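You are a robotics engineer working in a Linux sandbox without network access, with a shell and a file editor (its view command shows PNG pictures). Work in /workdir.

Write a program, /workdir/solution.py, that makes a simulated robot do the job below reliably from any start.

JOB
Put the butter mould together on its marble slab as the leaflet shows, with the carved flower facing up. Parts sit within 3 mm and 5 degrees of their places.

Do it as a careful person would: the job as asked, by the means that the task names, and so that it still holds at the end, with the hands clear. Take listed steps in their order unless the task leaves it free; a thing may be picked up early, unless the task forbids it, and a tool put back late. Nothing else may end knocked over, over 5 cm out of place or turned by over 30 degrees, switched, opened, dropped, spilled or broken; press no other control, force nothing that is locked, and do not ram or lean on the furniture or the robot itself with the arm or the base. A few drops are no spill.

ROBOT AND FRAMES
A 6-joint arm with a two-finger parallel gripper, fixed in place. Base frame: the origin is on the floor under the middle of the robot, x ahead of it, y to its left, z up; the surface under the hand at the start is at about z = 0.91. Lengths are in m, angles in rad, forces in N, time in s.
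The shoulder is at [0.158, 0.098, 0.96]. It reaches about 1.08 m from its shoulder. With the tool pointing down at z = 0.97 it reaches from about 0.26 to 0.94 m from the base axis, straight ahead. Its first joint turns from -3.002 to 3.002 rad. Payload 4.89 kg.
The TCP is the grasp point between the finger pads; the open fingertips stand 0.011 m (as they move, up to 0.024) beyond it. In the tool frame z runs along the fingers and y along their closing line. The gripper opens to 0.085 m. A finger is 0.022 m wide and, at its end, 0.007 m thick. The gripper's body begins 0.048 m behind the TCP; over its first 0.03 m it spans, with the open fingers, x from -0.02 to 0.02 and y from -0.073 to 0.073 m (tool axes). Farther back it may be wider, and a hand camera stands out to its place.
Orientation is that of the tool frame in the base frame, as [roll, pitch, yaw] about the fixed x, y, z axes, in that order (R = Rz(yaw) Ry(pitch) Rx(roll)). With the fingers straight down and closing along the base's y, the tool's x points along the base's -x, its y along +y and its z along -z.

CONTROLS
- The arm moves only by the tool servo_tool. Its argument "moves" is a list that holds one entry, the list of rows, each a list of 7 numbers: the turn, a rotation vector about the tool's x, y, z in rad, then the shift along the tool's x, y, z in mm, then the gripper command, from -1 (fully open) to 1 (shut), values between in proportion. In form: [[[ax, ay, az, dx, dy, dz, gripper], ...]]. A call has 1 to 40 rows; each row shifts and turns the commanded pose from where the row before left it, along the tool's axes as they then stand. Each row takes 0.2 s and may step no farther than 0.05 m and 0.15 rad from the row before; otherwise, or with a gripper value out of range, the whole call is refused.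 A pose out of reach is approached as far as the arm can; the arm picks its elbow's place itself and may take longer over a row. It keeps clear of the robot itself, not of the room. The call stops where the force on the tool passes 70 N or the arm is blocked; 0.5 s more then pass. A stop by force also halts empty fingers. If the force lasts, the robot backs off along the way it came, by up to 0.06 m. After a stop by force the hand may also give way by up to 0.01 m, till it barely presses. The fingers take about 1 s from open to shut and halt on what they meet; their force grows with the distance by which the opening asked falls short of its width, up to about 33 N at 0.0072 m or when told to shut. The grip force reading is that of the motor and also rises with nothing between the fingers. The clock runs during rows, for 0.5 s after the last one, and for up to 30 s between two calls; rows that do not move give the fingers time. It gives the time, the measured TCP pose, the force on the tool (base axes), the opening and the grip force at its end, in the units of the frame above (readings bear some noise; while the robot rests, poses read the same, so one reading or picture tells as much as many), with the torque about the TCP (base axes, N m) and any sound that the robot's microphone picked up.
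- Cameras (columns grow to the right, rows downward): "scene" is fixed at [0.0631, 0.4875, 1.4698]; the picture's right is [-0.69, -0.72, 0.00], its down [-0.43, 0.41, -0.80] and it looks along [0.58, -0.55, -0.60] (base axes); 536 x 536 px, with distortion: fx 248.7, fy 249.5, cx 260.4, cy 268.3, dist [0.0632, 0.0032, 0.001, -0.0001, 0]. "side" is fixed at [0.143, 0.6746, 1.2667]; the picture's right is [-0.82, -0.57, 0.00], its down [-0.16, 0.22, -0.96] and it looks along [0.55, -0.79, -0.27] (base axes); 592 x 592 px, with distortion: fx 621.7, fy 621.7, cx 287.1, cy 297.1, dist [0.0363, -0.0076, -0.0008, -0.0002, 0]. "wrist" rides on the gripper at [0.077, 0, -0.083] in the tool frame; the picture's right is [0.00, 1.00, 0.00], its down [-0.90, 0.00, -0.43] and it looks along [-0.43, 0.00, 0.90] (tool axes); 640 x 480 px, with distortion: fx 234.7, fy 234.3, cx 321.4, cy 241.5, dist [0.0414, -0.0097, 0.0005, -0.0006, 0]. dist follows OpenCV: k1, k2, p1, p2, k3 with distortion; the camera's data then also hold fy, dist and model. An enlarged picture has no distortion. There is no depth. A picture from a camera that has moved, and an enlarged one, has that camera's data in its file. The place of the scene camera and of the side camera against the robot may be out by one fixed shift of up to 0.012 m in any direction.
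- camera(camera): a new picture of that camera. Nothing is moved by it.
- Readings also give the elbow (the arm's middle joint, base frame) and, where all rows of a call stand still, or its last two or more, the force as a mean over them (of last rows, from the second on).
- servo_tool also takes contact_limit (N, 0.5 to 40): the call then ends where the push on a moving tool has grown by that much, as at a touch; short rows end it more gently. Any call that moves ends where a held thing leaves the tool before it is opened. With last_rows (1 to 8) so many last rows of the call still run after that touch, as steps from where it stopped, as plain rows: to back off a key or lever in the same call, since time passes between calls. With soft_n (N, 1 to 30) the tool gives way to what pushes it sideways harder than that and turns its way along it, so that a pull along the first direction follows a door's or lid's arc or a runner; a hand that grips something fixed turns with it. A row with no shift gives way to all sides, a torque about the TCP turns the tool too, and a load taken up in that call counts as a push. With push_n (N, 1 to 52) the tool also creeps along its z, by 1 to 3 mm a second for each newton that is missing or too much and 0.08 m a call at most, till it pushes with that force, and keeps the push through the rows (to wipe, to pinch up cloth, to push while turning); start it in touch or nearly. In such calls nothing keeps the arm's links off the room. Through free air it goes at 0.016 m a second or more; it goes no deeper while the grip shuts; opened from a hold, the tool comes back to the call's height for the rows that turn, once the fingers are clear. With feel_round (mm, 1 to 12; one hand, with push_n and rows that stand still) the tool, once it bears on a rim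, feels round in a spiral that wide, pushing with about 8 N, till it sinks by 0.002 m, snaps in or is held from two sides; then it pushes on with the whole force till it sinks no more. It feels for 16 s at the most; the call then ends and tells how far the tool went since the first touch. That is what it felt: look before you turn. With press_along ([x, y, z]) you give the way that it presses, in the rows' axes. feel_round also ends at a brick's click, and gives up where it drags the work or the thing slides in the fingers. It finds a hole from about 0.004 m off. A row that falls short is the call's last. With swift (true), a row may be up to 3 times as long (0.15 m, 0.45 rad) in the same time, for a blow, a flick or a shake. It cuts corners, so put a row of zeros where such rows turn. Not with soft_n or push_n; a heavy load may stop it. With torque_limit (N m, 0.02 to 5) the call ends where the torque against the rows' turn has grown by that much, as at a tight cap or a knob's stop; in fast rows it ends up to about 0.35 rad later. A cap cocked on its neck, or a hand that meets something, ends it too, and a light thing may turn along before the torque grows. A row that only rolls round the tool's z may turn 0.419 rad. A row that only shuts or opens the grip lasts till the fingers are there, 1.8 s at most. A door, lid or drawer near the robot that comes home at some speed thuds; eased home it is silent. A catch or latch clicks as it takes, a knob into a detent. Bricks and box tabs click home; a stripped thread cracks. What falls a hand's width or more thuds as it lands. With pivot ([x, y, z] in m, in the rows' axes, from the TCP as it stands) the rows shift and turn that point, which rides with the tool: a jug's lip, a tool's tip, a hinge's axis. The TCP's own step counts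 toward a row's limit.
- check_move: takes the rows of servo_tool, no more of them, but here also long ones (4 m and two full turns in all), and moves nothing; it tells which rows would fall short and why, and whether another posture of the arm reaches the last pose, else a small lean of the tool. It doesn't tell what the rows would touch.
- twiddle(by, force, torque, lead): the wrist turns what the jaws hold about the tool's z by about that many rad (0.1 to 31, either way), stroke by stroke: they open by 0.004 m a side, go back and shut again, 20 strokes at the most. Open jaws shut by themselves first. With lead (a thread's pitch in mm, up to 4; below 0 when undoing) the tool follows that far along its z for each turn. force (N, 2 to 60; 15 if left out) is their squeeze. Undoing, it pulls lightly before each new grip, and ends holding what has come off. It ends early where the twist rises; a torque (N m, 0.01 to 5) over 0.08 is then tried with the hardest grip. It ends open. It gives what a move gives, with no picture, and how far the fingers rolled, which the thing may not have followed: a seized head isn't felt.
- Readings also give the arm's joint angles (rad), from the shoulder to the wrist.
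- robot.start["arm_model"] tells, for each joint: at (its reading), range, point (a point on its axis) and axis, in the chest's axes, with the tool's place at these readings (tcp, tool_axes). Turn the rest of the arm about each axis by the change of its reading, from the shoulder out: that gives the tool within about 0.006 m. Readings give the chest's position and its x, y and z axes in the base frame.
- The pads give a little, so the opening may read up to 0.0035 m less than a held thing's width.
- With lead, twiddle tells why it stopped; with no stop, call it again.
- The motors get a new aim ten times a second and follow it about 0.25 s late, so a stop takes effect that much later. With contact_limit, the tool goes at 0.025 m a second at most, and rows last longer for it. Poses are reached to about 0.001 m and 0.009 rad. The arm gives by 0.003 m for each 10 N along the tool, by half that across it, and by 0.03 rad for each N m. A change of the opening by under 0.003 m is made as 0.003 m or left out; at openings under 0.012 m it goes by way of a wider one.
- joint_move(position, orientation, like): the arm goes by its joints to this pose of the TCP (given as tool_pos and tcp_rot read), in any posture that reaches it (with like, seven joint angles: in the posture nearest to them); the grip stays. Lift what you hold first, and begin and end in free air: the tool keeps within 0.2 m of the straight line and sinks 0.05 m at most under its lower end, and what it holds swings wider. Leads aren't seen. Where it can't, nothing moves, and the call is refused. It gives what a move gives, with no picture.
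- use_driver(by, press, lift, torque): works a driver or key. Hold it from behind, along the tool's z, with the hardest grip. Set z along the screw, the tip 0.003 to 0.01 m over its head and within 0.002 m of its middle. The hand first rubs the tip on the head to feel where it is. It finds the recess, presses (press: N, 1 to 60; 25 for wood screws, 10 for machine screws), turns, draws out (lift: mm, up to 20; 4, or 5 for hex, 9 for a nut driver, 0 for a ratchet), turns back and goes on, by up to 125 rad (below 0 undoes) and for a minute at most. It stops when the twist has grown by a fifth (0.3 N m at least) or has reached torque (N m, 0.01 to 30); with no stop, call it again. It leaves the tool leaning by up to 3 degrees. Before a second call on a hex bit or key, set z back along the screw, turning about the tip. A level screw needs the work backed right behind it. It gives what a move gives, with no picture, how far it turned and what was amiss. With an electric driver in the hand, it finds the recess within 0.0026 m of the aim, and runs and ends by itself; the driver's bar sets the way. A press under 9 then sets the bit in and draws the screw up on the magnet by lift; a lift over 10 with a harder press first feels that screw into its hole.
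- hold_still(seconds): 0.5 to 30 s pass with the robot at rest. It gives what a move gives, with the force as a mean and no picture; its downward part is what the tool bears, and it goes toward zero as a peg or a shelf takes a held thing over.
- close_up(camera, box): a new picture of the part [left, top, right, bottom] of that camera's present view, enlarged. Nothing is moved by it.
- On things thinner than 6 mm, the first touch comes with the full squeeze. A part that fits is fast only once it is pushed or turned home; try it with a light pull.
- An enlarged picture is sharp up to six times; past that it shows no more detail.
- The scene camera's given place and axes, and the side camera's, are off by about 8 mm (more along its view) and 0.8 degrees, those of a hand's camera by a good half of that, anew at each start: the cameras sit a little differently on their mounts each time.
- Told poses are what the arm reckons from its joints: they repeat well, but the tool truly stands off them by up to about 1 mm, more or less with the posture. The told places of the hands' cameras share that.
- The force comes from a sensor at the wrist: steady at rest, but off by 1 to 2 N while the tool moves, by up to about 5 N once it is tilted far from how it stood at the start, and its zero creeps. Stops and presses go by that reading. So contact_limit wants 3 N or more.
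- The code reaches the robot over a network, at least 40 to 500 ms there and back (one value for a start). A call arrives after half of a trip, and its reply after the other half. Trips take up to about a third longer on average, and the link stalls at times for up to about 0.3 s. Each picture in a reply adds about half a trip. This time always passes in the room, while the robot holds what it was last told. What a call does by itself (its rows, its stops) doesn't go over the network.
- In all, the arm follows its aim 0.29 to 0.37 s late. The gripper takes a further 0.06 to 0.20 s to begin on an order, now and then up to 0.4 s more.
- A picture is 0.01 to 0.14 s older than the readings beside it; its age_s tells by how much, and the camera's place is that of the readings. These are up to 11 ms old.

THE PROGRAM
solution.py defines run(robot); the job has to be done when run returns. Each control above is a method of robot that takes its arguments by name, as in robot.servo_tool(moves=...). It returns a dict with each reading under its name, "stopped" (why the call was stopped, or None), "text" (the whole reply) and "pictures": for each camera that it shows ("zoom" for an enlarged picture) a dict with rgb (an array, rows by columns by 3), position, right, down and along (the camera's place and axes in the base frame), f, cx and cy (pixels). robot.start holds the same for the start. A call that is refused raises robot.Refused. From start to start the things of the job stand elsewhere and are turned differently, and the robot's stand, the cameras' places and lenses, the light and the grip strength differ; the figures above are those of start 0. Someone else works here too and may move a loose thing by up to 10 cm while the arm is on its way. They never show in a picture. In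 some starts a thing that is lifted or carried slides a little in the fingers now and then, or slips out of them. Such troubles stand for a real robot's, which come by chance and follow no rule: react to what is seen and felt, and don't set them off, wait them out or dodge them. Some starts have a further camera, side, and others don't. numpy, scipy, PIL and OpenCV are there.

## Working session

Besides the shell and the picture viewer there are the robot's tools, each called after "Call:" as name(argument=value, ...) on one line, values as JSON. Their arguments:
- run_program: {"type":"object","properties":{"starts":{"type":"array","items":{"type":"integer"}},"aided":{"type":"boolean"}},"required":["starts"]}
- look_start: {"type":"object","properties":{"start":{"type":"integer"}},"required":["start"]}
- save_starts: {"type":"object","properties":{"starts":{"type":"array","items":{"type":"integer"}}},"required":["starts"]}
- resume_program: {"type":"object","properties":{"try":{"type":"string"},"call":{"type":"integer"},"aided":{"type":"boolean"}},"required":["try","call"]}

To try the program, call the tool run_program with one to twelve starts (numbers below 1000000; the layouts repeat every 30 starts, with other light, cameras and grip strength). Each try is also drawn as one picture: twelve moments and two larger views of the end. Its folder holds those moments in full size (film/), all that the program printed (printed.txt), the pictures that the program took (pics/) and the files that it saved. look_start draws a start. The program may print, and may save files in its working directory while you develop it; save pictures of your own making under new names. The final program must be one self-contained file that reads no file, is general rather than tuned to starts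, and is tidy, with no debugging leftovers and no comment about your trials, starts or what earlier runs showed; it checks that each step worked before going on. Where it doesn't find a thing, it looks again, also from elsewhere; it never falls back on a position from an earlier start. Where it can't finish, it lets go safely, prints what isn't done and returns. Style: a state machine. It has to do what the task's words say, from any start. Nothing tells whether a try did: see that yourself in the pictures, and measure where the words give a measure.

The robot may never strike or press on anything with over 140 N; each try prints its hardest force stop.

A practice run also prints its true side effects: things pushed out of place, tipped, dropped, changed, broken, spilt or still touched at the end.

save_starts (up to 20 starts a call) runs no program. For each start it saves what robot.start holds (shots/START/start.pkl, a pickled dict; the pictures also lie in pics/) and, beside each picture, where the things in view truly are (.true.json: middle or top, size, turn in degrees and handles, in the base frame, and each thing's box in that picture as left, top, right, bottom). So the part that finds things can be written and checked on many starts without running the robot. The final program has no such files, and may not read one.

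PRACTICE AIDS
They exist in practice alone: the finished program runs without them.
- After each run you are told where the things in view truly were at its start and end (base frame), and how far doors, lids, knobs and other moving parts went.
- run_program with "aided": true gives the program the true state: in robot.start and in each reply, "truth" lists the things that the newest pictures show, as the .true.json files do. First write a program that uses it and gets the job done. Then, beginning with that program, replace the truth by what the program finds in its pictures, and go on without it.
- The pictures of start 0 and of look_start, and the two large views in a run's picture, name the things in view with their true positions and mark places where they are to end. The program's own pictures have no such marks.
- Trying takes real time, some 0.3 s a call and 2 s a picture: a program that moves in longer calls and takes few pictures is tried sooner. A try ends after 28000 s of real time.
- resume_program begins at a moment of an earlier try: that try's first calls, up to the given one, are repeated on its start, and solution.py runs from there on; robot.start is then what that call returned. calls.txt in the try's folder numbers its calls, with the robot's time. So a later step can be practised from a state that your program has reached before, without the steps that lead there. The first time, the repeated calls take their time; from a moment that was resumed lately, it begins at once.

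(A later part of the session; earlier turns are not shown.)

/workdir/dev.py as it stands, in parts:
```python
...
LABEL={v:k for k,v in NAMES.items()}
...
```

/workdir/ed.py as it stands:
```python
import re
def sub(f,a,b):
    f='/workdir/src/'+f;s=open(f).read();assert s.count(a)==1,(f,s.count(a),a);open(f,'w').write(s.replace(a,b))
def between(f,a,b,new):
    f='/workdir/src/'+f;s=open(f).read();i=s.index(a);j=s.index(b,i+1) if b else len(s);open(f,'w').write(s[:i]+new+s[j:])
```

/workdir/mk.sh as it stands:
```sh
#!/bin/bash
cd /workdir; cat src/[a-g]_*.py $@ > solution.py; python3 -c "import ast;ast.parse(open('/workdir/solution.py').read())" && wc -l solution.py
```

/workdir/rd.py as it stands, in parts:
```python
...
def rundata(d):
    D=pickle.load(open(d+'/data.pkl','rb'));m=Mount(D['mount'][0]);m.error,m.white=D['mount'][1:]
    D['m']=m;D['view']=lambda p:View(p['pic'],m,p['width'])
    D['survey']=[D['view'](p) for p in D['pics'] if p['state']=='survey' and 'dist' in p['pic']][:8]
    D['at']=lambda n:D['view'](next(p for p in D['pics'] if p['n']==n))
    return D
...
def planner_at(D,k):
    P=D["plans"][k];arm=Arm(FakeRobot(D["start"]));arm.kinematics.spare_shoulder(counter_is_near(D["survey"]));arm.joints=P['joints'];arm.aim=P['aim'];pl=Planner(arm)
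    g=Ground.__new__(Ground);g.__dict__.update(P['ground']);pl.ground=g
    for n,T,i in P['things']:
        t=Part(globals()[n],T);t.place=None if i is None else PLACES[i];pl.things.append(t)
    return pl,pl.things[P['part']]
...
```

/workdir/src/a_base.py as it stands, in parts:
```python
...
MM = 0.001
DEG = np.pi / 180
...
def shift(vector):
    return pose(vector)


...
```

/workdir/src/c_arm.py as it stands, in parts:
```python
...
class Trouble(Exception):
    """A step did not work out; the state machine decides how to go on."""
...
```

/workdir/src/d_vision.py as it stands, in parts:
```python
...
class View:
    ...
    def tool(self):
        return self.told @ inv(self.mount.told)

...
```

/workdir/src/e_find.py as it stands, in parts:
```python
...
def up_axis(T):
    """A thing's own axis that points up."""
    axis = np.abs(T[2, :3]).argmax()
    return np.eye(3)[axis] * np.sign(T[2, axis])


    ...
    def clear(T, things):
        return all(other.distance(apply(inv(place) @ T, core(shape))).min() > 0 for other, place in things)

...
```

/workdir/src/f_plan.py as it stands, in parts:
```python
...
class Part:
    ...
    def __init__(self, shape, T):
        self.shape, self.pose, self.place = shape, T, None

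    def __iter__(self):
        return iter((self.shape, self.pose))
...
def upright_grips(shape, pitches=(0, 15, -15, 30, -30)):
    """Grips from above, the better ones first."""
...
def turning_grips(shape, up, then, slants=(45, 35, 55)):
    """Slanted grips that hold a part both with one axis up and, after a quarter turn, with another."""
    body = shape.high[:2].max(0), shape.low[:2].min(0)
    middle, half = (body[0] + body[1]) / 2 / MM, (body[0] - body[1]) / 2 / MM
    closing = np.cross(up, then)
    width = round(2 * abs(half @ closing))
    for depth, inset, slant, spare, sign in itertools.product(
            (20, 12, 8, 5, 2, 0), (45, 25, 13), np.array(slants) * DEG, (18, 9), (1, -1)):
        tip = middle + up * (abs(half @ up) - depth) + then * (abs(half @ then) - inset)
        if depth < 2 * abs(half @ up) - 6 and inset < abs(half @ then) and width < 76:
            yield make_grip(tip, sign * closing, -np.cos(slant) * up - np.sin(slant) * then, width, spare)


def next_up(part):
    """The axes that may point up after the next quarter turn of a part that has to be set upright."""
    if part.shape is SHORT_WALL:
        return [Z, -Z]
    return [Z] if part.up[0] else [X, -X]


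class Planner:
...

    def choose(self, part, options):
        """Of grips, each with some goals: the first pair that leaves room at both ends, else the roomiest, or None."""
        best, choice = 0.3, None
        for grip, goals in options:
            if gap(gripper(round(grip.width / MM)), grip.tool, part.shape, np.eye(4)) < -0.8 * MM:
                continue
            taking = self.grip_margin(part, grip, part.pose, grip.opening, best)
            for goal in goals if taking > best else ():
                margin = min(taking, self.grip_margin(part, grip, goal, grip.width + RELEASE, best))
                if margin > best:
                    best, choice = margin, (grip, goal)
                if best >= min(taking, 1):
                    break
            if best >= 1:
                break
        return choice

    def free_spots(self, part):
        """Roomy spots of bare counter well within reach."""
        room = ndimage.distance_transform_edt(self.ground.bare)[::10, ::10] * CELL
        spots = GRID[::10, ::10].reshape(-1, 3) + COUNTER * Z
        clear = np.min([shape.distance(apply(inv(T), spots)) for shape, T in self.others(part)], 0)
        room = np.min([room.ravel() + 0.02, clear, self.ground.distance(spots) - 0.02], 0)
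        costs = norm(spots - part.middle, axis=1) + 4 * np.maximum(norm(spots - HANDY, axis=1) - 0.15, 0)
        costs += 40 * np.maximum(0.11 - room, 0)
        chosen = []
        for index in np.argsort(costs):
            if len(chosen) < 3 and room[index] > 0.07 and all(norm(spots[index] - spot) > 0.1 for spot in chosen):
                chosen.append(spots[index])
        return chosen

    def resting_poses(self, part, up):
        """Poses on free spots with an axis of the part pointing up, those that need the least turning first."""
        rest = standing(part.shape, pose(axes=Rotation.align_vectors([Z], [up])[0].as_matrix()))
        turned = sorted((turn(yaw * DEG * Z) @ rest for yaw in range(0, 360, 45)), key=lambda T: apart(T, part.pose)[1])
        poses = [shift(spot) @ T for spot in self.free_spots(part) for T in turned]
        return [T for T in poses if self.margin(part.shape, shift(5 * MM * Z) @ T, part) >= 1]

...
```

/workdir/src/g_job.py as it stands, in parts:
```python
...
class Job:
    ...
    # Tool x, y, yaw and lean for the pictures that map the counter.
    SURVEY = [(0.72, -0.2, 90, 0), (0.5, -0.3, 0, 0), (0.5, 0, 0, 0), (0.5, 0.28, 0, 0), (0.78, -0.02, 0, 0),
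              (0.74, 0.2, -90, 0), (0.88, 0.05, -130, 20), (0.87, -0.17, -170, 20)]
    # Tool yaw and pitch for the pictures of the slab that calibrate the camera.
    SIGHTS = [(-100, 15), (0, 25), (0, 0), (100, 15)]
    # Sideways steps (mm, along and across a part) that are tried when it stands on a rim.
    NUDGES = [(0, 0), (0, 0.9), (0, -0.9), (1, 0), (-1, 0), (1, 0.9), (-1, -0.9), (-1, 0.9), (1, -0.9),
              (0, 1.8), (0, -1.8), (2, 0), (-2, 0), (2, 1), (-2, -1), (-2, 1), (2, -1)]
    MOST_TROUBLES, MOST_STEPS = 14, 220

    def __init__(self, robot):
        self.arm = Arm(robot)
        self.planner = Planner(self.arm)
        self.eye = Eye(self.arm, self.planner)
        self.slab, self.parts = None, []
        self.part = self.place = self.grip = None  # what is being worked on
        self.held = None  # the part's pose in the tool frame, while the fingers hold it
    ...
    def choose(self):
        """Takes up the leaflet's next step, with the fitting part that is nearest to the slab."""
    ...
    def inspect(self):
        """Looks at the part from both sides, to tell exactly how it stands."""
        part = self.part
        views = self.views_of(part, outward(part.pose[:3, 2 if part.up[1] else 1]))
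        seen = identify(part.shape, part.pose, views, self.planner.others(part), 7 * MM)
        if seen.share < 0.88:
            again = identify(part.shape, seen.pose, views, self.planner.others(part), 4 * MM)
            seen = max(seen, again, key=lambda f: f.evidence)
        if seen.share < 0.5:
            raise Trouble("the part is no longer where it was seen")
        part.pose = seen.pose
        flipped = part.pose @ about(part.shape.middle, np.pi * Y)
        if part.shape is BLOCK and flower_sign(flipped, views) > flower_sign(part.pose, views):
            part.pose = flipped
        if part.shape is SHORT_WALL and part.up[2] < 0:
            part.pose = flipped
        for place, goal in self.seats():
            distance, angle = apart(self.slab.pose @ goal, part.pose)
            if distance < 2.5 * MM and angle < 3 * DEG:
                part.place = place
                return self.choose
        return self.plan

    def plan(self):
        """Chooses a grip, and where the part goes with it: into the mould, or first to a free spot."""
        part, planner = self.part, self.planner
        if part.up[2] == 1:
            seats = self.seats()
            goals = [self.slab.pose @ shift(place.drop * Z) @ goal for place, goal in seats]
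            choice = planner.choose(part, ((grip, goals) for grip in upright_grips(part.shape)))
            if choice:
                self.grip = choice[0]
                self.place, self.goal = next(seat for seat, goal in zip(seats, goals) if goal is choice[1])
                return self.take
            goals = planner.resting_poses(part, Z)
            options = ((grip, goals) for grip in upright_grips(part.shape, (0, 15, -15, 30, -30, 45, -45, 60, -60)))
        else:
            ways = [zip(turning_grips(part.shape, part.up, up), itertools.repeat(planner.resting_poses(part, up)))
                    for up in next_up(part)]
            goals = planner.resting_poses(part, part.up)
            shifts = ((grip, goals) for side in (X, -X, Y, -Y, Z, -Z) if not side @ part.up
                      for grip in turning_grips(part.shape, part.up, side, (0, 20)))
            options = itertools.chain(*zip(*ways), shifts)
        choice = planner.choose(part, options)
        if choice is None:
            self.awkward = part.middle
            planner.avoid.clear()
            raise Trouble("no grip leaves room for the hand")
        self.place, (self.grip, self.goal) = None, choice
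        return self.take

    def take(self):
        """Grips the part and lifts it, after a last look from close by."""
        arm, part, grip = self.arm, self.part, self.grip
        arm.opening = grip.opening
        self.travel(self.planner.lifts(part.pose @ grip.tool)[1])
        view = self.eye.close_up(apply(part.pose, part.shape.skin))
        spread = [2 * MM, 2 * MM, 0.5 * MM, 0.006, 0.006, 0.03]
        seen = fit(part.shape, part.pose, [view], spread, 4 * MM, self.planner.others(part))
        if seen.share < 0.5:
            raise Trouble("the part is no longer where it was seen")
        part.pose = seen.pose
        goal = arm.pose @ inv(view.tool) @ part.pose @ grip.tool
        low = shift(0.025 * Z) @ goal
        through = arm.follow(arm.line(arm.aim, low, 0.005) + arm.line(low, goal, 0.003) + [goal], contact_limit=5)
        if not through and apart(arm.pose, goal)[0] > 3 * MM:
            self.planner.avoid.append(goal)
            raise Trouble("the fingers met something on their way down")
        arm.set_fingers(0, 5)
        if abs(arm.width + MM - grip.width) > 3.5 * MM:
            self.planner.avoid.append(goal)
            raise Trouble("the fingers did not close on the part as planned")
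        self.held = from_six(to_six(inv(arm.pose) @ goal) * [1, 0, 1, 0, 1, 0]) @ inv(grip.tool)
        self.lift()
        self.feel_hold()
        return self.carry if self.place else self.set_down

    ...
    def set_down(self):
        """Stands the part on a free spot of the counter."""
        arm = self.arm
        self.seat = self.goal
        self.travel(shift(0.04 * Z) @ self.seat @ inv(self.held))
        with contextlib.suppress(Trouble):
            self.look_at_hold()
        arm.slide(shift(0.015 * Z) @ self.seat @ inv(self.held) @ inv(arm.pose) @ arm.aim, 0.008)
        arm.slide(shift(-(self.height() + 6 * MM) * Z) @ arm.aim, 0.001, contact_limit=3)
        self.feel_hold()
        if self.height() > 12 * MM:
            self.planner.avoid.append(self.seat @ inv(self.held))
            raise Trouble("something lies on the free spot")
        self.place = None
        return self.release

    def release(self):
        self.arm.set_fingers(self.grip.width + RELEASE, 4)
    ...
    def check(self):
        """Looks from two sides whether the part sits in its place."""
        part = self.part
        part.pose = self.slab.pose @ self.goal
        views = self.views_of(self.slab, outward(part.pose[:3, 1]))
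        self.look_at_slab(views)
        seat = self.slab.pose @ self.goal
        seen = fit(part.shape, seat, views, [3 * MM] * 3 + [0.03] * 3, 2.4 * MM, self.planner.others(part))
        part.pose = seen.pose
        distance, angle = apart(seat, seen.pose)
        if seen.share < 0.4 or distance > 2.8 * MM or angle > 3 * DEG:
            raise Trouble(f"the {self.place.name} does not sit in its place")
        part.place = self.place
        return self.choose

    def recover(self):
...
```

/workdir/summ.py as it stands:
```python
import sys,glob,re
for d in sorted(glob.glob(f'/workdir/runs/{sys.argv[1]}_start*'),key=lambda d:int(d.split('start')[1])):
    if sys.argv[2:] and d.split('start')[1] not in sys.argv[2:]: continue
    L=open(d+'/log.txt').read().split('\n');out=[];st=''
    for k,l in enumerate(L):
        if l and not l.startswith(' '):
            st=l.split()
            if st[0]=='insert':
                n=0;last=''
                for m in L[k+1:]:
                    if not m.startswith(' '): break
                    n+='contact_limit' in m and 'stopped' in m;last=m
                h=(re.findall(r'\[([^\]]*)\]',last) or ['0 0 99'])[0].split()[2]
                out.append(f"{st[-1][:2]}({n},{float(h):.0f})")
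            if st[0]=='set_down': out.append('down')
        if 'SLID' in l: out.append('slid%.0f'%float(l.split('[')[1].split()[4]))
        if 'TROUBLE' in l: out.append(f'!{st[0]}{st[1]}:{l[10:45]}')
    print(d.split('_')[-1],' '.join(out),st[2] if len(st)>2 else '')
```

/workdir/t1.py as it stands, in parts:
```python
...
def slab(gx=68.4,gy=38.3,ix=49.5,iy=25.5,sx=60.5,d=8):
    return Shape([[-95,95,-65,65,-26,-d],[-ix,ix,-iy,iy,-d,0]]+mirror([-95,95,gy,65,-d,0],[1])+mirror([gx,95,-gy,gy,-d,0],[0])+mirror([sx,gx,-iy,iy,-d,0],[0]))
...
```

View /workdir/v/a.png

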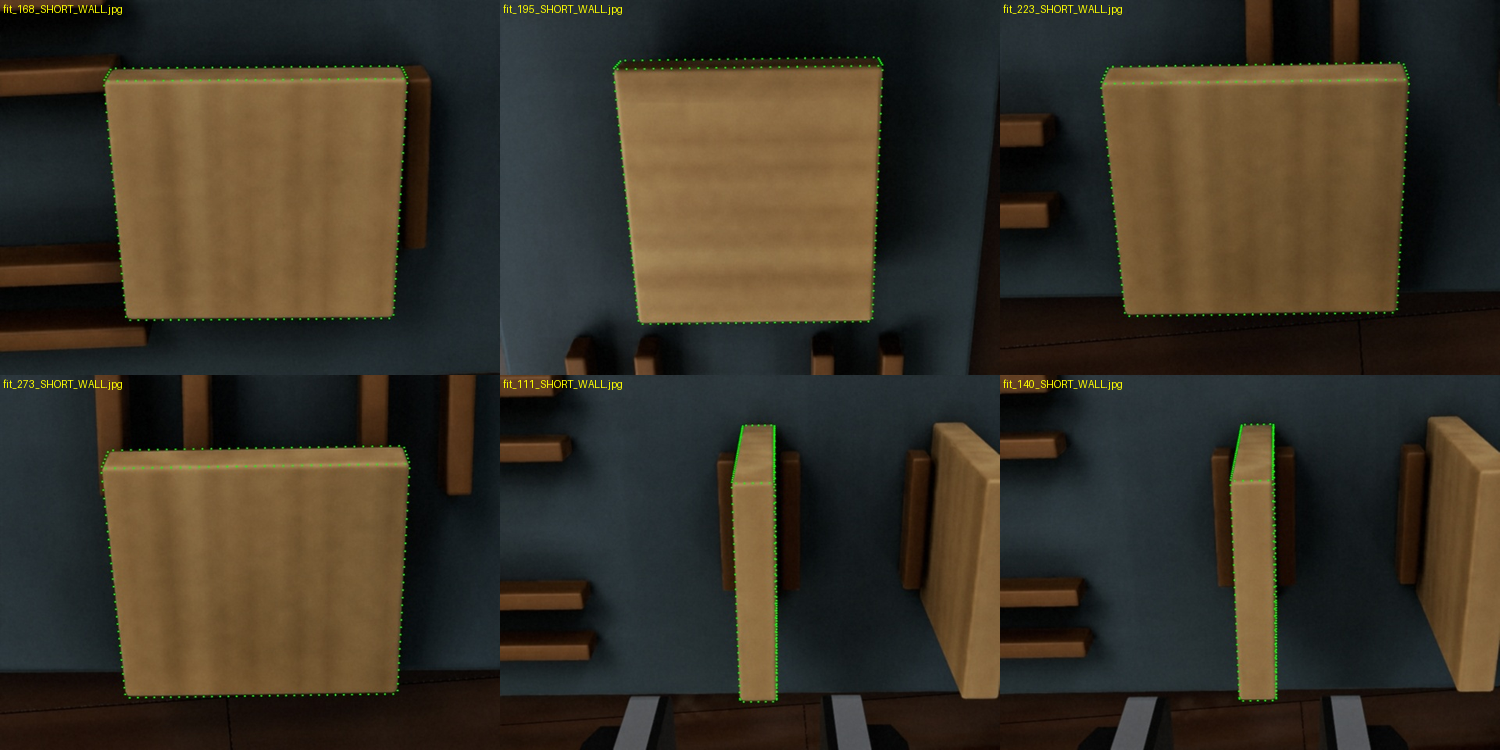

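```bash
cd /workdir && python3 - <<'E'
from ed import *
sub('f_plan.py','''            (20, 12, 8, 5, 2, 0), (45, 25, 13), np.array(slants) * DEG, (18, 9), (1, -1)):
        tip = middle + up * (abs(half @ up) - depth) + then * (abs(half @ then) - inset)
        if depth < 2 * abs(half @ up) - 6 and inset < abs(half @ then) and width < 76:
''','''            (28, 20, 15, 12.5, 9.7, 7.7), (45, 25, 13), np.array(slants) * DEG, (18, 9), (1, -1)):
        tip = middle + up * (abs(half @ up) - depth + 11 * np.sin(slant)) + then * (abs(half @ then) - inset)
        if depth < 2 * abs(half @ up) - 2 and inset < abs(half @ then) and width < 76:
''')
sub('f_plan.py','''    def choose(self, part, options):
        """Of grips, each with some goals: the first pair that leaves room at both ends, else the roomiest, or None."""
        best, choice = 0.3, None
''','''    def choose(self, part, options, least=0.3):
        """Of grips, each with some goals: the first pair that leaves room at both ends, else the roomiest, or None."""
        best, choice = least, None
''')
between('g_job.py','    def plan(self):','    def take(self):','''    def plan(self):
        """Chooses a grip, and where the part goes with it: into the mould, or first to a free spot."""
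        part, planner = self.part, self.planner
        if part.up[2] == 1:
            seats = self.seats()
            goals = [self.slab.pose @ shift(place.drop * Z) @ goal for place, goal in seats]
            options = ((grip, goals) for grip in upright_grips(part.shape))
            choice = planner.choose(part, options, 0.05 if part.moves else 0.3)
            if choice:
                self.grip = choice[0]
                self.place, self.goal = next(seat for seat, goal in zip(seats, goals) if goal is choice[1])
                return self.take
        choice = planner.put_aside(part) if part.moves < self.MOST_MOVES else None
        if choice is None:
            self.awkward = part.middle
            planner.avoid.clear()
            raise Trouble("no grip leaves room for the hand")
        self.place, (self.grip, self.goal) = None, choice
        return self.take

''')
sub('f_plan.py','''    def free_spots(self, part):''','''    def put_aside(self, part):
        """A grip and a pose on a free spot: turned towards upright where that can be done, else as the part lies."""
        goals = self.resting_poses(part, part.up)
        if part.up[2] == 1:
            return self.choose(part, ((grip, goals) for grip in upright_grips(part.shape, (0, 15, -15, 30, -30, 45, -45, 60, -60))))
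        ways = [zip(turning_grips(part.shape, part.up, up), itertools.repeat(self.resting_poses(part, up)))
                for up in next_up(part)]
        shifts = ((grip, goals) for side in (X, -X, Y, -Y, Z, -Z) if not side @ part.up
                  for grip in turning_grips(part.shape, part.up, side, (0, 20)))
        return self.choose(part, itertools.chain(*zip(*ways)), 0.5) or self.choose(part, shifts)

    def free_spots(self, part):''')
sub('f_plan.py','''        self.shape, self.pose, self.place = shape, T, None
''','''        self.shape, self.pose, self.place = shape, T, None
        self.moves = 0  # how often it has been put aside
''')
sub('g_job.py','MOST_TROUBLES, MOST_STEPS = 14, 220','MOST_TROUBLES, MOST_STEPS, MOST_MOVES = 14, 220, 4')
sub('g_job.py','''        self.place = None
        return self.release
''','''        self.place = None
        self.part.moves += 1
        return self.release
''')
sub('g_job.py','''        part.place = self.place
        return self.choose
''','''        part.place, part.pose = self.place, seat
        return self.choose
''')
sub('g_job.py','''                part.place = place
                return self.choose''','''                part.place, part.pose = place, self.slab.pose @ goal
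                return self.choose''')
E
./mk.sh src/x_debug.py; cat > t_plan.py <<'E'
from rd import *
for d in sys.argv[1:]:
    D=rundata(d)
    for k,P in enumerate(D['plans']):
        pl,part=planner_at(D,k)
        if part.up[2]==1: continue
        t=time.time();c=pl.put_aside(part)
        print(d[-10:],P['n'],LABEL[part.shape],part.up,None if c is None else (c[0].tool[:3,3]/MM,c[0].tool[:3,2],c[0].opening,up_axis(c[1])),'%.0fs'%(time.time()-t))
E
python3 t_plan.py runs/017_start8 runs/017_start3 runs/017_start11 runs/015_start4
```

```text
1398 solution.py
017_start8 166 short mould wall [-0. -1. -0.] (array([  5.5 , -14.91,  33.  ]), array([0., 1., 0.]), 0.084, array([-0., -1., -0.])) 1s
017_start8 193 short mould wall [-0. -1. -0.] (array([  0.  , -16.18,  41.  ]), array([0., 1., 0.]), 0.079, array([-0., -1., -0.])) 1s
017_start8 221 short mould wall [-0. -1. -0.] (array([  5.5 , -14.91,  33.  ]), array([0., 1., 0.]), 0.084, array([-0., -1., -0.])) 0s
017_start8 271 short mould wall [-0. -1. -0.] (array([  5.5 , -14.91,  33.  ]), array([0., 1., 0.]), 0.075, array([-0., -1., -0.])) 0s
017_start8 298 short mould wall [-0. -1. -0.] (array([  0.  , -18.8 ,  47.46]), array([ 0.  ,  0.94, -0.34]), 0.07, array([-0., -1., -0.])) 1s
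017_start8 327 short mould wall [-0. -1. -0.] (array([  0.  , -19.07,  51.83]), array([ 0.  ,  0.82, -0.57]), 0.079, array([0., 0., 1.])) 0s
017_start3 58 long mould wall [0. 1. 0.] (array([-23.  ,  15.91,  33.  ]), array([ 0., -1.,  0.]), 0.084, array([0., 1., 0.])) 2s
017_start3 85 long mould wall [0. 1. 0.] (array([-23.  ,  13.91,  33.  ]), array([ 0., -1.,  0.]), 0.084, array([0., 1., 0.])) 2s
017_start3 102 long mould wall [0. 1. 0.] (array([33.1 , 19.03, 33.  ]), array([-0.57, -0.82, -0.  ]), 0.084, array([1., 0., 0.])) 1s
017_start3 119 long mould wall [1. 0. 0.] (array([65.1 ,  0.  , 70.32]), array([-0.71, -0.  , -0.71]), 0.03, array([0., 0., 1.])) 0s
17_start11 54 long mould wall [-0. -1. -0.] (array([-35.45, -16.53,  33.  ]), array([0.71, 0.71, 0.  ]), 0.084, array([-1., -0., -0.])) 0s
17_start11 71 long mould wall [1. 0. 0.] (array([65.1 ,  0.  , 70.32]), array([-0.71, -0.  , -0.71]), 0.03, array([0., 0., 1.])) 0s
015_start4 79 long mould wall [0. 1. 0.] (array([-35.45,  16.53,  33.  ]), array([ 0.71, -0.71,  0.  ]), 0.084, array([-1., -0., -0.])) 0s
015_start4 99 long mould wall [-1. -0. -0.] (array([-65.1 ,   0.  ,  70.32]), array([ 0.71,  0.  , -0.71]), 0.03, array([0., 0., 1.])) 0s
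```

Call:
run_program(starts=[6,13,15,16,17,18,19,21])

```text
start 6: the program ran to its end; ended at 558 s after 209 calls; force stops 0; side effects: none; picture: runs/018_start6/film.png
truly, at the start (base frame, m): marble slab middle [0.593, -0.377, 0.928], turned 23.0 degrees; long mould wall middle [0.619, -0.197, 0.943], turned -2.0 degrees; short mould wall middle [0.905, -0.04, 0.953], turned -90.0 degrees; long mould wall middle [0.765, -0.168, 0.943], turned -101.0 degrees; short mould wall middle [0.905, -0.1, 0.953], turned -90.0 degrees; carved flower block middle [0.542, 0.207, 0.929], turned -76.0 degrees; mould collar middle [0.61, 0.026, 0.928], turned 11.0 degrees; butter presser middle [0.622, 0.227, 0.962], turned -76.0 degrees; butter print board middle [0.606, 0.123, 0.915], turned -76.0 degrees
truly, at the end (base frame, m): marble slab middle [0.593, -0.377, 0.928], turned 23.0 degrees; long mould wall middle [0.579, -0.345, 0.959], turned -158.0 degrees; short mould wall middle [0.542, -0.398, 0.959], turned -157.0 degrees; long mould wall middle [0.606, -0.409, 0.959], turned 23.0 degrees; short mould wall middle [0.644, -0.355, 0.959], turned 23.0 degrees; carved flower block middle [0.593, -0.377, 0.947], turned 23.0 degrees; mould collar middle [0.592, -0.378, 0.984], turned -157.0 degrees; butter presser middle [0.593, -0.378, 0.998], turned -157.0 degrees; dog treat middle [0.637, -0.691, 0.928], turned -90.0 degrees; dog treat middle [0.689, -0.664, 0.928], turned -90.0 degrees; bread bin lid middle [0.91, -0.46, 1.119], turned 90.0 degrees; dog treat middle [0.689, -0.718, 0.928], turned -90.0 degrees; dog treat middle [0.637, -0.745, 0.928], turned -90.0 degrees; dog treat middle [0.741, -0.691, 0.928], turned -90.0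 degrees; yellow cone middle [0.803, -0.661, 0.945], turned -90.0 degrees; dog treat middle [0.741, -0.745, 0.928], turned -90.0 degrees
truly, parts that move: spice carousel turntable turns from 0 (shut) to 360 (open) degrees: 0 at the start, 0 to 0 on the way, 0 at the end; toaster cancel button slides from 0 (shut) to 2 (open) mm: -0 at the start, -0 to -0 on the way, -0 at the end; toaster lever slides from 0 (shut) to 76 (open) mm: -0 at the start, -0 to -0 on the way, -0 at the end; toaster browning dial turns from 0 (shut) to 250 (open) degrees: 100 at the start, 100 to 100 on the way, 100 at the end
troubles 0 cpu 49

start 13: the program ran to its end; ended at 1172 s after 401 calls; force stops 0; side effects: none; picture: runs/018_start13/film.png
truly, at the start (base frame, m): marble slab middle [0.651, -0.28, 0.928], turned 178.0 degrees; long mould wall middle [0.812, 0.068, 0.943], turned -116.0 degrees; short mould wall middle [0.905, -0.04, 0.953], turned -90.0 degrees; long mould wall middle [0.793, -0.197, 0.943], turned -91.0 degrees; short mould wall middle [0.905, -0.1, 0.953], turned -90.0 degrees; carved flower block middle [0.617, 0.195, 0.929], turned -86.0 degrees; mould collar middle [0.645, -0.083, 0.925], turned 46.0 degrees; butter presser middle [0.699, 0.201, 0.962], turned -86.0 degrees; butter print board middle [0.664, 0.101, 0.915], turned -86.0 degrees
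truly, at the end (base frame, m): marble slab middle [0.651, -0.28, 0.928], turned 178.0 degrees; long mould wall middle [0.65, -0.315, 0.959], turned -2.0 degrees; short mould wall middle [0.705, -0.282, 0.959], turned 178.0 degrees; long mould wall middle [0.652, -0.245, 0.959], turned 178.0 degrees; short mould wall middle [0.596, -0.279, 0.959], turned 178.0 degrees; carved flower block middle [0.651, -0.28, 0.947], turned -2.0 degrees; mould collar middle [0.651, -0.281, 0.984], turned 178.0 degrees; butter presser middle [0.651, -0.28, 0.998], turned 178.0 degrees; bread bin lid middle [0.91, -0.46, 1.119], turned 90.0 degrees; bread bin middle [0.91, -0.46, 1.002], turned 90.0 degrees; dog treat middle [0.689, -0.664, 0.928], turned -90.0 degrees; dog treat middle [0.637, -0.691, 0.928], turned -90.0 degrees
truly, parts that move: spice carousel turntable turns from 0 (shut) to 360 (open) degrees: 0 at the start, 0 to 0 on the way, 0 at the end; toaster cancel button slides from 0 (shut) to 2 (open) mm: -0 at the start, -0 to -0 on the way, -0 at the end
carry: the part has slipped out of the fingers
plan: no grip leaves room for the hand
carry: the part has slipped out of the fingers
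plan: no grip leaves room for the hand
carry: the part has slipped out of the fingers
troubles 5 cpu 160

start 15: the program ran to its end; ended at 814 s after 342 calls; force stops 0; side effects: none; picture: runs/018_start15/film.png
truly, at the start (base frame, m): marble slab middle [0.522, -0.251, 0.928], turned -134.0 degrees; long mould wall middle [0.64, -0.011, 0.924], turned 50.0 degrees; short mould wall middle [0.779, 0.058, 0.953], turned -93.0 degrees; long mould wall middle [0.808, -0.114, 0.953], turned 87.0 degrees; short mould wall middle [0.776, -0.002, 0.953], turned -93.0 degrees; carved flower block middle [0.471, 0.295, 0.929], turned -90.0 degrees; mould collar middle [0.395, 0.008, 0.918], turned 120.0 degrees; butter presser middle [0.553, 0.295, 0.962], turned -90.0 degrees; bread bin lid middle [0.81, -0.36, 1.119], turned 90.0 degrees; butter wall board middle [0.774, -0.052, 0.921], turned -93.0 degrees; butter print board middle [0.512, 0.198, 0.915], turned -90.0 degrees; bread bin middle [0.81, -0.36, 1.002], turned 90.0 degrees
truly, at the end (base frame, m): marble slab middle [0.522, -0.251, 0.928], turned -134.0 degrees; long mould wall middle [0.497, -0.227, 0.959], turned -134.0 degrees; short mould wall middle [0.484, -0.291, 0.959], turned -134.0 degrees; long mould wall middle [0.548, -0.276, 0.959], turned 46.0 degrees; short mould wall middle [0.561, -0.212, 0.959], turned -134.0 degrees; carved flower block middle [0.522, -0.251, 0.947], turned -134.0 degrees; mould collar middle [0.523, -0.251, 0.984], turned -134.0 degrees; butter presser middle [0.522, -0.251, 0.998], turned -134.0 degrees; bread bin lid middle [0.81, -0.36, 1.119], turned 90.0 degrees; dog treat middle [0.589, -0.564, 0.928], turned -90.0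 degrees; bread bin middle [0.81, -0.36, 1.002], turned 90.0 degrees; dog treat middle [0.537, -0.591, 0.928], turned -90.0 degrees; yellow cone middle [0.703, -0.561, 0.945], turned -90.0 degrees; dog treat middle [0.641, -0.591, 0.928], turned -90.0 degrees; dog treat middle [0.589, -0.618, 0.928], turned -90.0 degrees; dog treat middle [0.537, -0.645, 0.928], turned -90.0 degrees
truly, parts that move: spice carousel turntable turns from 0 (shut) to 360 (open) degrees: 0 at the start, 0 to 0 on the way, 0 at the end
take: the part has slipped out of the fingers
insert: the part does not go in
troubles 2 cpu 63

start 16: the program ran to its end; ended at 585 s after 235 calls; force stops 0; side effects: none; picture: runs/018_start16/film.png
truly, at the start (base frame, m): marble slab middle [0.562, -0.25, 0.928], turned -179.0 degrees; long mould wall middle [0.656, -0.093, 0.943], turned 149.0 degrees; short mould wall middle [0.809, 0.071, 0.953], turned -81.0 degrees; long mould wall middle [0.872, -0.092, 0.953], turned 99.0 degrees; short mould wall middle [0.818, 0.011, 0.953], turned -81.0 degrees; carved flower block middle [0.511, 0.297, 0.929], turned -95.0 degrees; mould collar middle [0.417, 0.135, 0.924], turned -119.0 degrees; butter presser middle [0.592, 0.29, 0.962], turned -95.0 degrees; bread bin lid middle [0.86, -0.36, 1.119], turned 90.0 degrees
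truly, at the end (base frame, m): marble slab middle [0.562, -0.25, 0.928], turned -179.0 degrees; long mould wall middle [0.562, -0.215, 0.959], turned -179.0 degrees; short mould wall middle [0.507, -0.251, 0.959], turned -179.0 degrees; long mould wall middle [0.563, -0.284, 0.959], turned 1.0 degrees; short mould wall middle [0.617, -0.249, 0.959], turned 1.0 degrees; carved flower block middle [0.563, -0.249, 0.947], turned -179.0 degrees; mould collar middle [0.562, -0.249, 0.984], turned 1.0 degrees; butter presser middle [0.563, -0.25, 0.998], turned -179.0 degrees; bread bin lid middle [0.86, -0.36, 1.119], turned 90.0 degrees
truly, parts that move: spice carousel turntable turns from 0 (shut) to 360 (open) degrees: 0 at the start, 0 to 0 on the way, 0 at the end
take: the fingers met something on their way down
troubles 1 cpu 70

start 17: the program ran to its end; ended at 647 s after 266 calls; force stops 0; side effects: none; picture: runs/018_start17/film.png
truly, at the start (base frame, m): marble slab middle [0.582, -0.267, 0.928], turned 108.0 degrees; long mould wall middle [0.703, -0.061, 0.943], turned 99.0 degrees; short mould wall middle [0.855, 0.01, 0.953], turned -90.0 degrees; long mould wall middle [0.859, -0.142, 0.953], turned 82.0 degrees; short mould wall middle [0.855, -0.05, 0.953], turned -90.0 degrees; carved flower block middle [0.609, 0.272, 0.929], turned -80.0 degrees; mould collar middle [0.513, -0.072, 0.918], turned 11.0 degrees; butter presser middle [0.69, 0.286, 0.962], turned -80.0 degrees; bread bin lid middle [0.86, -0.41, 1.119], turned 90.0 degrees
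truly, at the end (base frame, m): marble slab middle [0.582, -0.267, 0.928], turned 108.0 degrees; long mould wall middle [0.549, -0.278, 0.959], turned -72.0 degrees; short mould wall middle [0.6, -0.319, 0.959], turned -72.0 degrees; long mould wall middle [0.615, -0.256, 0.959], turned 108.0 degrees; short mould wall middle [0.565, -0.214, 0.959], turned 108.0 degrees; carved flower block middle [0.582, -0.267, 0.947], turned -71.0 degrees; mould collar middle [0.582, -0.267, 0.984], turned 108.0 degrees; butter presser middle [0.582, -0.267, 0.998], turned -72.0 degrees; bread bin lid middle [0.86, -0.41, 1.119], turned 90.0 degrees; bread bin middle [0.86, -0.41, 1.002], turned 90.0 degrees; butter wall board middle [0.855, -0.1, 0.921], turned -90.0 degrees; yellow cone middle [0.753, -0.611, 0.945], turned -90.0 degrees; dog treat middle [0.639, -0.614, 0.928], turned -90.0 degrees; dog treat middle [0.691, -0.641, 0.928], turned -90.0 degrees
truly, parts that move: spice carousel turntable turns from 0 (shut) to 360 (open) degrees: 0 at the start, 0 to 0 on the way, 0 at the end; toaster lever slides from 0 (shut) to 76 (open) mm: -0 at the start, -0 to -0 on the way, -0 at the end
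insert: the part does not go in
troubles 1 cpu 50

start 18: the program ran to its end; ended at 524 s after 204 calls; force stops 0; side effects: none; picture: runs/018_start18/film.png
truly, at the start (base frame, m): marble slab middle [0.605, -0.113, 0.928], turned -110.0 degrees; long mould wall middle [0.728, 0.11, 0.943], turned -73.0 degrees; short mould wall middle [0.855, 0.11, 0.953], turned -90.0 degrees; long mould wall middle [0.893, -0.06, 0.953], turned 90.0 degrees; short mould wall middle [0.855, 0.05, 0.953], turned -90.0 degrees; carved flower block middle [0.504, 0.366, 0.929], turned -77.0 degrees; mould collar middle [0.501, 0.133, 0.925], turned 6.0 degrees; butter presser middle [0.584, 0.385, 0.962], turned -77.0 degrees; butter print board middle [0.567, 0.281, 0.915], turned -77.0 degrees
truly, at the end (base frame, m): marble slab middle [0.605, -0.113, 0.928], turned -110.0 degrees; long mould wall middle [0.573, -0.102, 0.959], turned -110.0 degrees; short mould wall middle [0.587, -0.165, 0.959], turned -110.0 degrees; long mould wall middle [0.638, -0.125, 0.959], turned 70.0 degrees; short mould wall middle [0.624, -0.062, 0.959], turned -110.0 degrees; carved flower block middle [0.605, -0.113, 0.947], turned -110.0 degrees; mould collar middle [0.606, -0.114, 0.984], turned 70.0 degrees; butter presser middle [0.604, -0.113, 0.998], turned -110.0 degrees; bread bin lid middle [0.86, -0.31, 1.119], turned 90.0 degrees; bread bin middle [0.86, -0.31, 1.002], turned 90.0 degrees; yellow cone middle [0.753, -0.511, 0.945], turned -90.0 degrees; butter wall board middle [0.855, 0.0, 0.921], turned -90.0 degrees; dog treat middle [0.639, -0.514, 0.928], turned -90.0 degrees; dog treat middle [0.691, -0.541, 0.928], turned -90.0 degrees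; dog treat middle [0.587, -0.541, 0.928], turned -90.0 degrees; dog treat middle [0.639, -0.568, 0.928], turned -90.0 degrees
truly, parts that move: spice carousel turntable turns from 0 (shut) to 360 (open) degrees: 0 at the start, 0 to 0 on the way, 0 at the end; toaster lever slides from 0 (shut) to 76 (open) mm: -0 at the start, -0 to -0 on the way, -0 at the end
troubles 0 cpu 46

start 19: the program ran to its end; ended at 553 s after 205 calls; force stops 0; side effects: none; picture: runs/018_start19/film.png
truly, at the start (base frame, m): marble slab middle [0.568, -0.131, 0.928], turned 41.0 degrees; long mould wall middle [0.713, -0.015, 0.943], turned -94.0 degrees; short mould wall middle [0.843, 0.068, 0.953], turned -88.0 degrees; long mould wall middle [0.854, -0.125, 0.953], turned -71.0 degrees; short mould wall middle [0.845, 0.008, 0.953], turned -88.0 degrees; carved flower block middle [0.537, 0.298, 0.929], turned -90.0 degrees; mould collar middle [0.538, 0.126, 0.928], turned -170.0 degrees; butter presser middle [0.619, 0.298, 0.962], turned -90.0 degrees; butter print board middle [0.578, 0.201, 0.915], turned -90.0 degrees; butter wall board middle [0.847, -0.042, 0.921], turned -88.0 degrees
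truly, at the end (base frame, m): marble slab middle [0.568, -0.131, 0.928], turned 41.0 degrees; long mould wall middle [0.544, -0.105, 0.959], turned -139.0 degrees; short mould wall middle [0.526, -0.167, 0.959], turned -139.0 degrees; long mould wall middle [0.59, -0.157, 0.959], turned 42.0 degrees; short mould wall middle [0.609, -0.095, 0.959], turned 41.0 degrees; carved flower block middle [0.567, -0.131, 0.947], turned -138.0 degrees; mould collar middle [0.568, -0.131, 0.984], turned -139.0 degrees; butter presser middle [0.568, -0.131, 0.998], turned -138.0 degrees; butter print board middle [0.578, 0.201, 0.915], turned -90.0 degrees
truly, parts that move: spice carousel turntable turns from 0 (shut) to 360 (open) degrees: 0 at the start, 0 to 0 on the way, 0 at the end
troubles 0 cpu 45

start 21: the program ran to its end; ended at 1236 s after 480 calls; force stops 0; side effects: none; picture: runs/018_start21/film.png
truly, at the start (base frame, m): marble slab middle [0.556, -0.329, 0.928], turned -81.0 degrees; long mould wall middle [0.72, 0.027, 0.943], turned -67.0 degrees; short mould wall middle [0.855, 0.01, 0.953], turned -90.0 degrees; long mould wall middle [0.893, -0.16, 0.953], turned 90.0 degrees; short mould wall middle [0.855, -0.05, 0.953], turned -90.0 degrees; carved flower block middle [0.574, 0.272, 0.929], turned -94.0 degrees; mould collar middle [0.552, 0.007, 0.926], turned -138.0 degrees; butter presser middle [0.656, 0.266, 0.962], turned -94.0 degrees
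truly, at the end (base frame, m): marble slab middle [0.556, -0.329, 0.928], turned -81.0 degrees; long mould wall middle [0.589, -0.324, 0.959], turned 99.0 degrees; short mould wall middle [0.564, -0.384, 0.959], turned -81.0 degrees; long mould wall middle [0.521, -0.335, 0.959], turned -81.0 degrees; short mould wall middle [0.546, -0.275, 0.959], turned 99.0 degrees; carved flower block middle [0.556, -0.33, 0.947], turned -81.0 degrees; mould collar middle [0.664, -0.241, 0.944], turned 93.0 degrees; butter presser middle [0.656, 0.266, 0.962], turned -94.0 degrees; bread bin lid middle [0.86, -0.41, 1.119], turned 90.0 degrees; bread bin middle [0.86, -0.41, 1.002], turned 90.0 degrees
truly, parts that move: spice carousel turntable turns from 0 (shut) to 360 (open) degrees: 0 at the start, 0 to 0 on the way, 0 at the end; toaster cancel button slides from 0 (shut) to 2 (open) mm: -0 at the start, -0 to -0 on the way, -0 at the end; toaster lever slides from 0 (shut) to 76 (open) mm: -0 at the start, -0 to -0 on the way, -0 at the end
insert: the part does not go in
carry: the part has shifted too far in the fingers
set_down: the part has slipped out of the fingers
choose: the collar is not in sight
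inspect: the part is no longer where it was seen
choose: the collar is not in sight
inspect: the part is no longer where it was seen
inspect: the part is no longer where it was seen
choose: the collar is not in sight
choose: the collar is not in sight
inspect: the part is no longer where it was seen
choose: the collar is not in sight
choose: the collar is not in sight
inspect: the part is no longer where it was seen
Not done: the collar is not in its place.
Not done: the presser is not in its place.
troubles 14 cpu 142
```

```bash
cd /workdir; python3 summ.py 018 | fold -w 220
```

```text
start6 BL(1,1) LO(3,-1) LO(1,1) SH(1,0) SH(1,1) CO(0,10) PR(1,0) t555
start13 !carry#37:the part has slipped out of the fin BL(0,1) LO(1,0) !plan#110:no grip leaves room for the hand !carry#138:the part has slipped out of the fin !plan#162:no grip leaves room for the hand down down down sl
id-3 LO(6,1) !carry#280:the part has slipped out of the fin slid-0 SH(1,2) SH(1,0) CO(0,10) PR(1,0) t1168
start15 BL(1,1) down down slid-4 slid-4 LO(6,0) LO(1,-0) !take#150:the part has slipped out of the fin SH(1,0) SH(1,1) CO(0,12) PR(18,99) !insert#265:the part does not go in down PR(1,-0) t811
start16 !take#30:the fingers met something on their  BL(1,0) LO(1,-0) LO(3,1) SH(1,0) SH(0,0) CO(0,11) PR(1,1) t583
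start17 BL(1,1) LO(18,99) !insert#70:the part does not go in down slid-10 LO(1,-0) slid2 LO(1,2) SH(1,0) SH(1,3) slid2 CO(0,11) PR(1,0) t644
start18 BL(1,0) LO(1,-0) LO(1,1) SH(2,0) SH(1,-0) CO(0,10) PR(0,-1) t521
start19 BL(2,0) LO(1,-0) LO(1,1) SH(2,0) SH(1,0) CO(0,10) PR(1,0) t550
start21 BL(0,1) LO(1,2) slid-6 LO(24,99) !insert#95:the part does not go in down slid6 LO(1,0) slid-0 SH(1,0) SH(1,3) !carry#241:the part has shifted too far in the down !set_down#246:the part has slipped out of the fin 
!choose#266:the collar is not in sight !inspect#284:the part is no longer where it was  !choose#308:the collar is not in sight !inspect#328:the part is no longer where it was  !inspect#349:the part is no longer where it 
was  !choose#373:the collar is not in sight !choose#393:the collar is not in sight !inspect#411:the part is no longer where it was  !choose#435:the collar is not in sight !choose#455:the collar is not in sight !inspect#4
73:the part is no longer where it was  t1233
```

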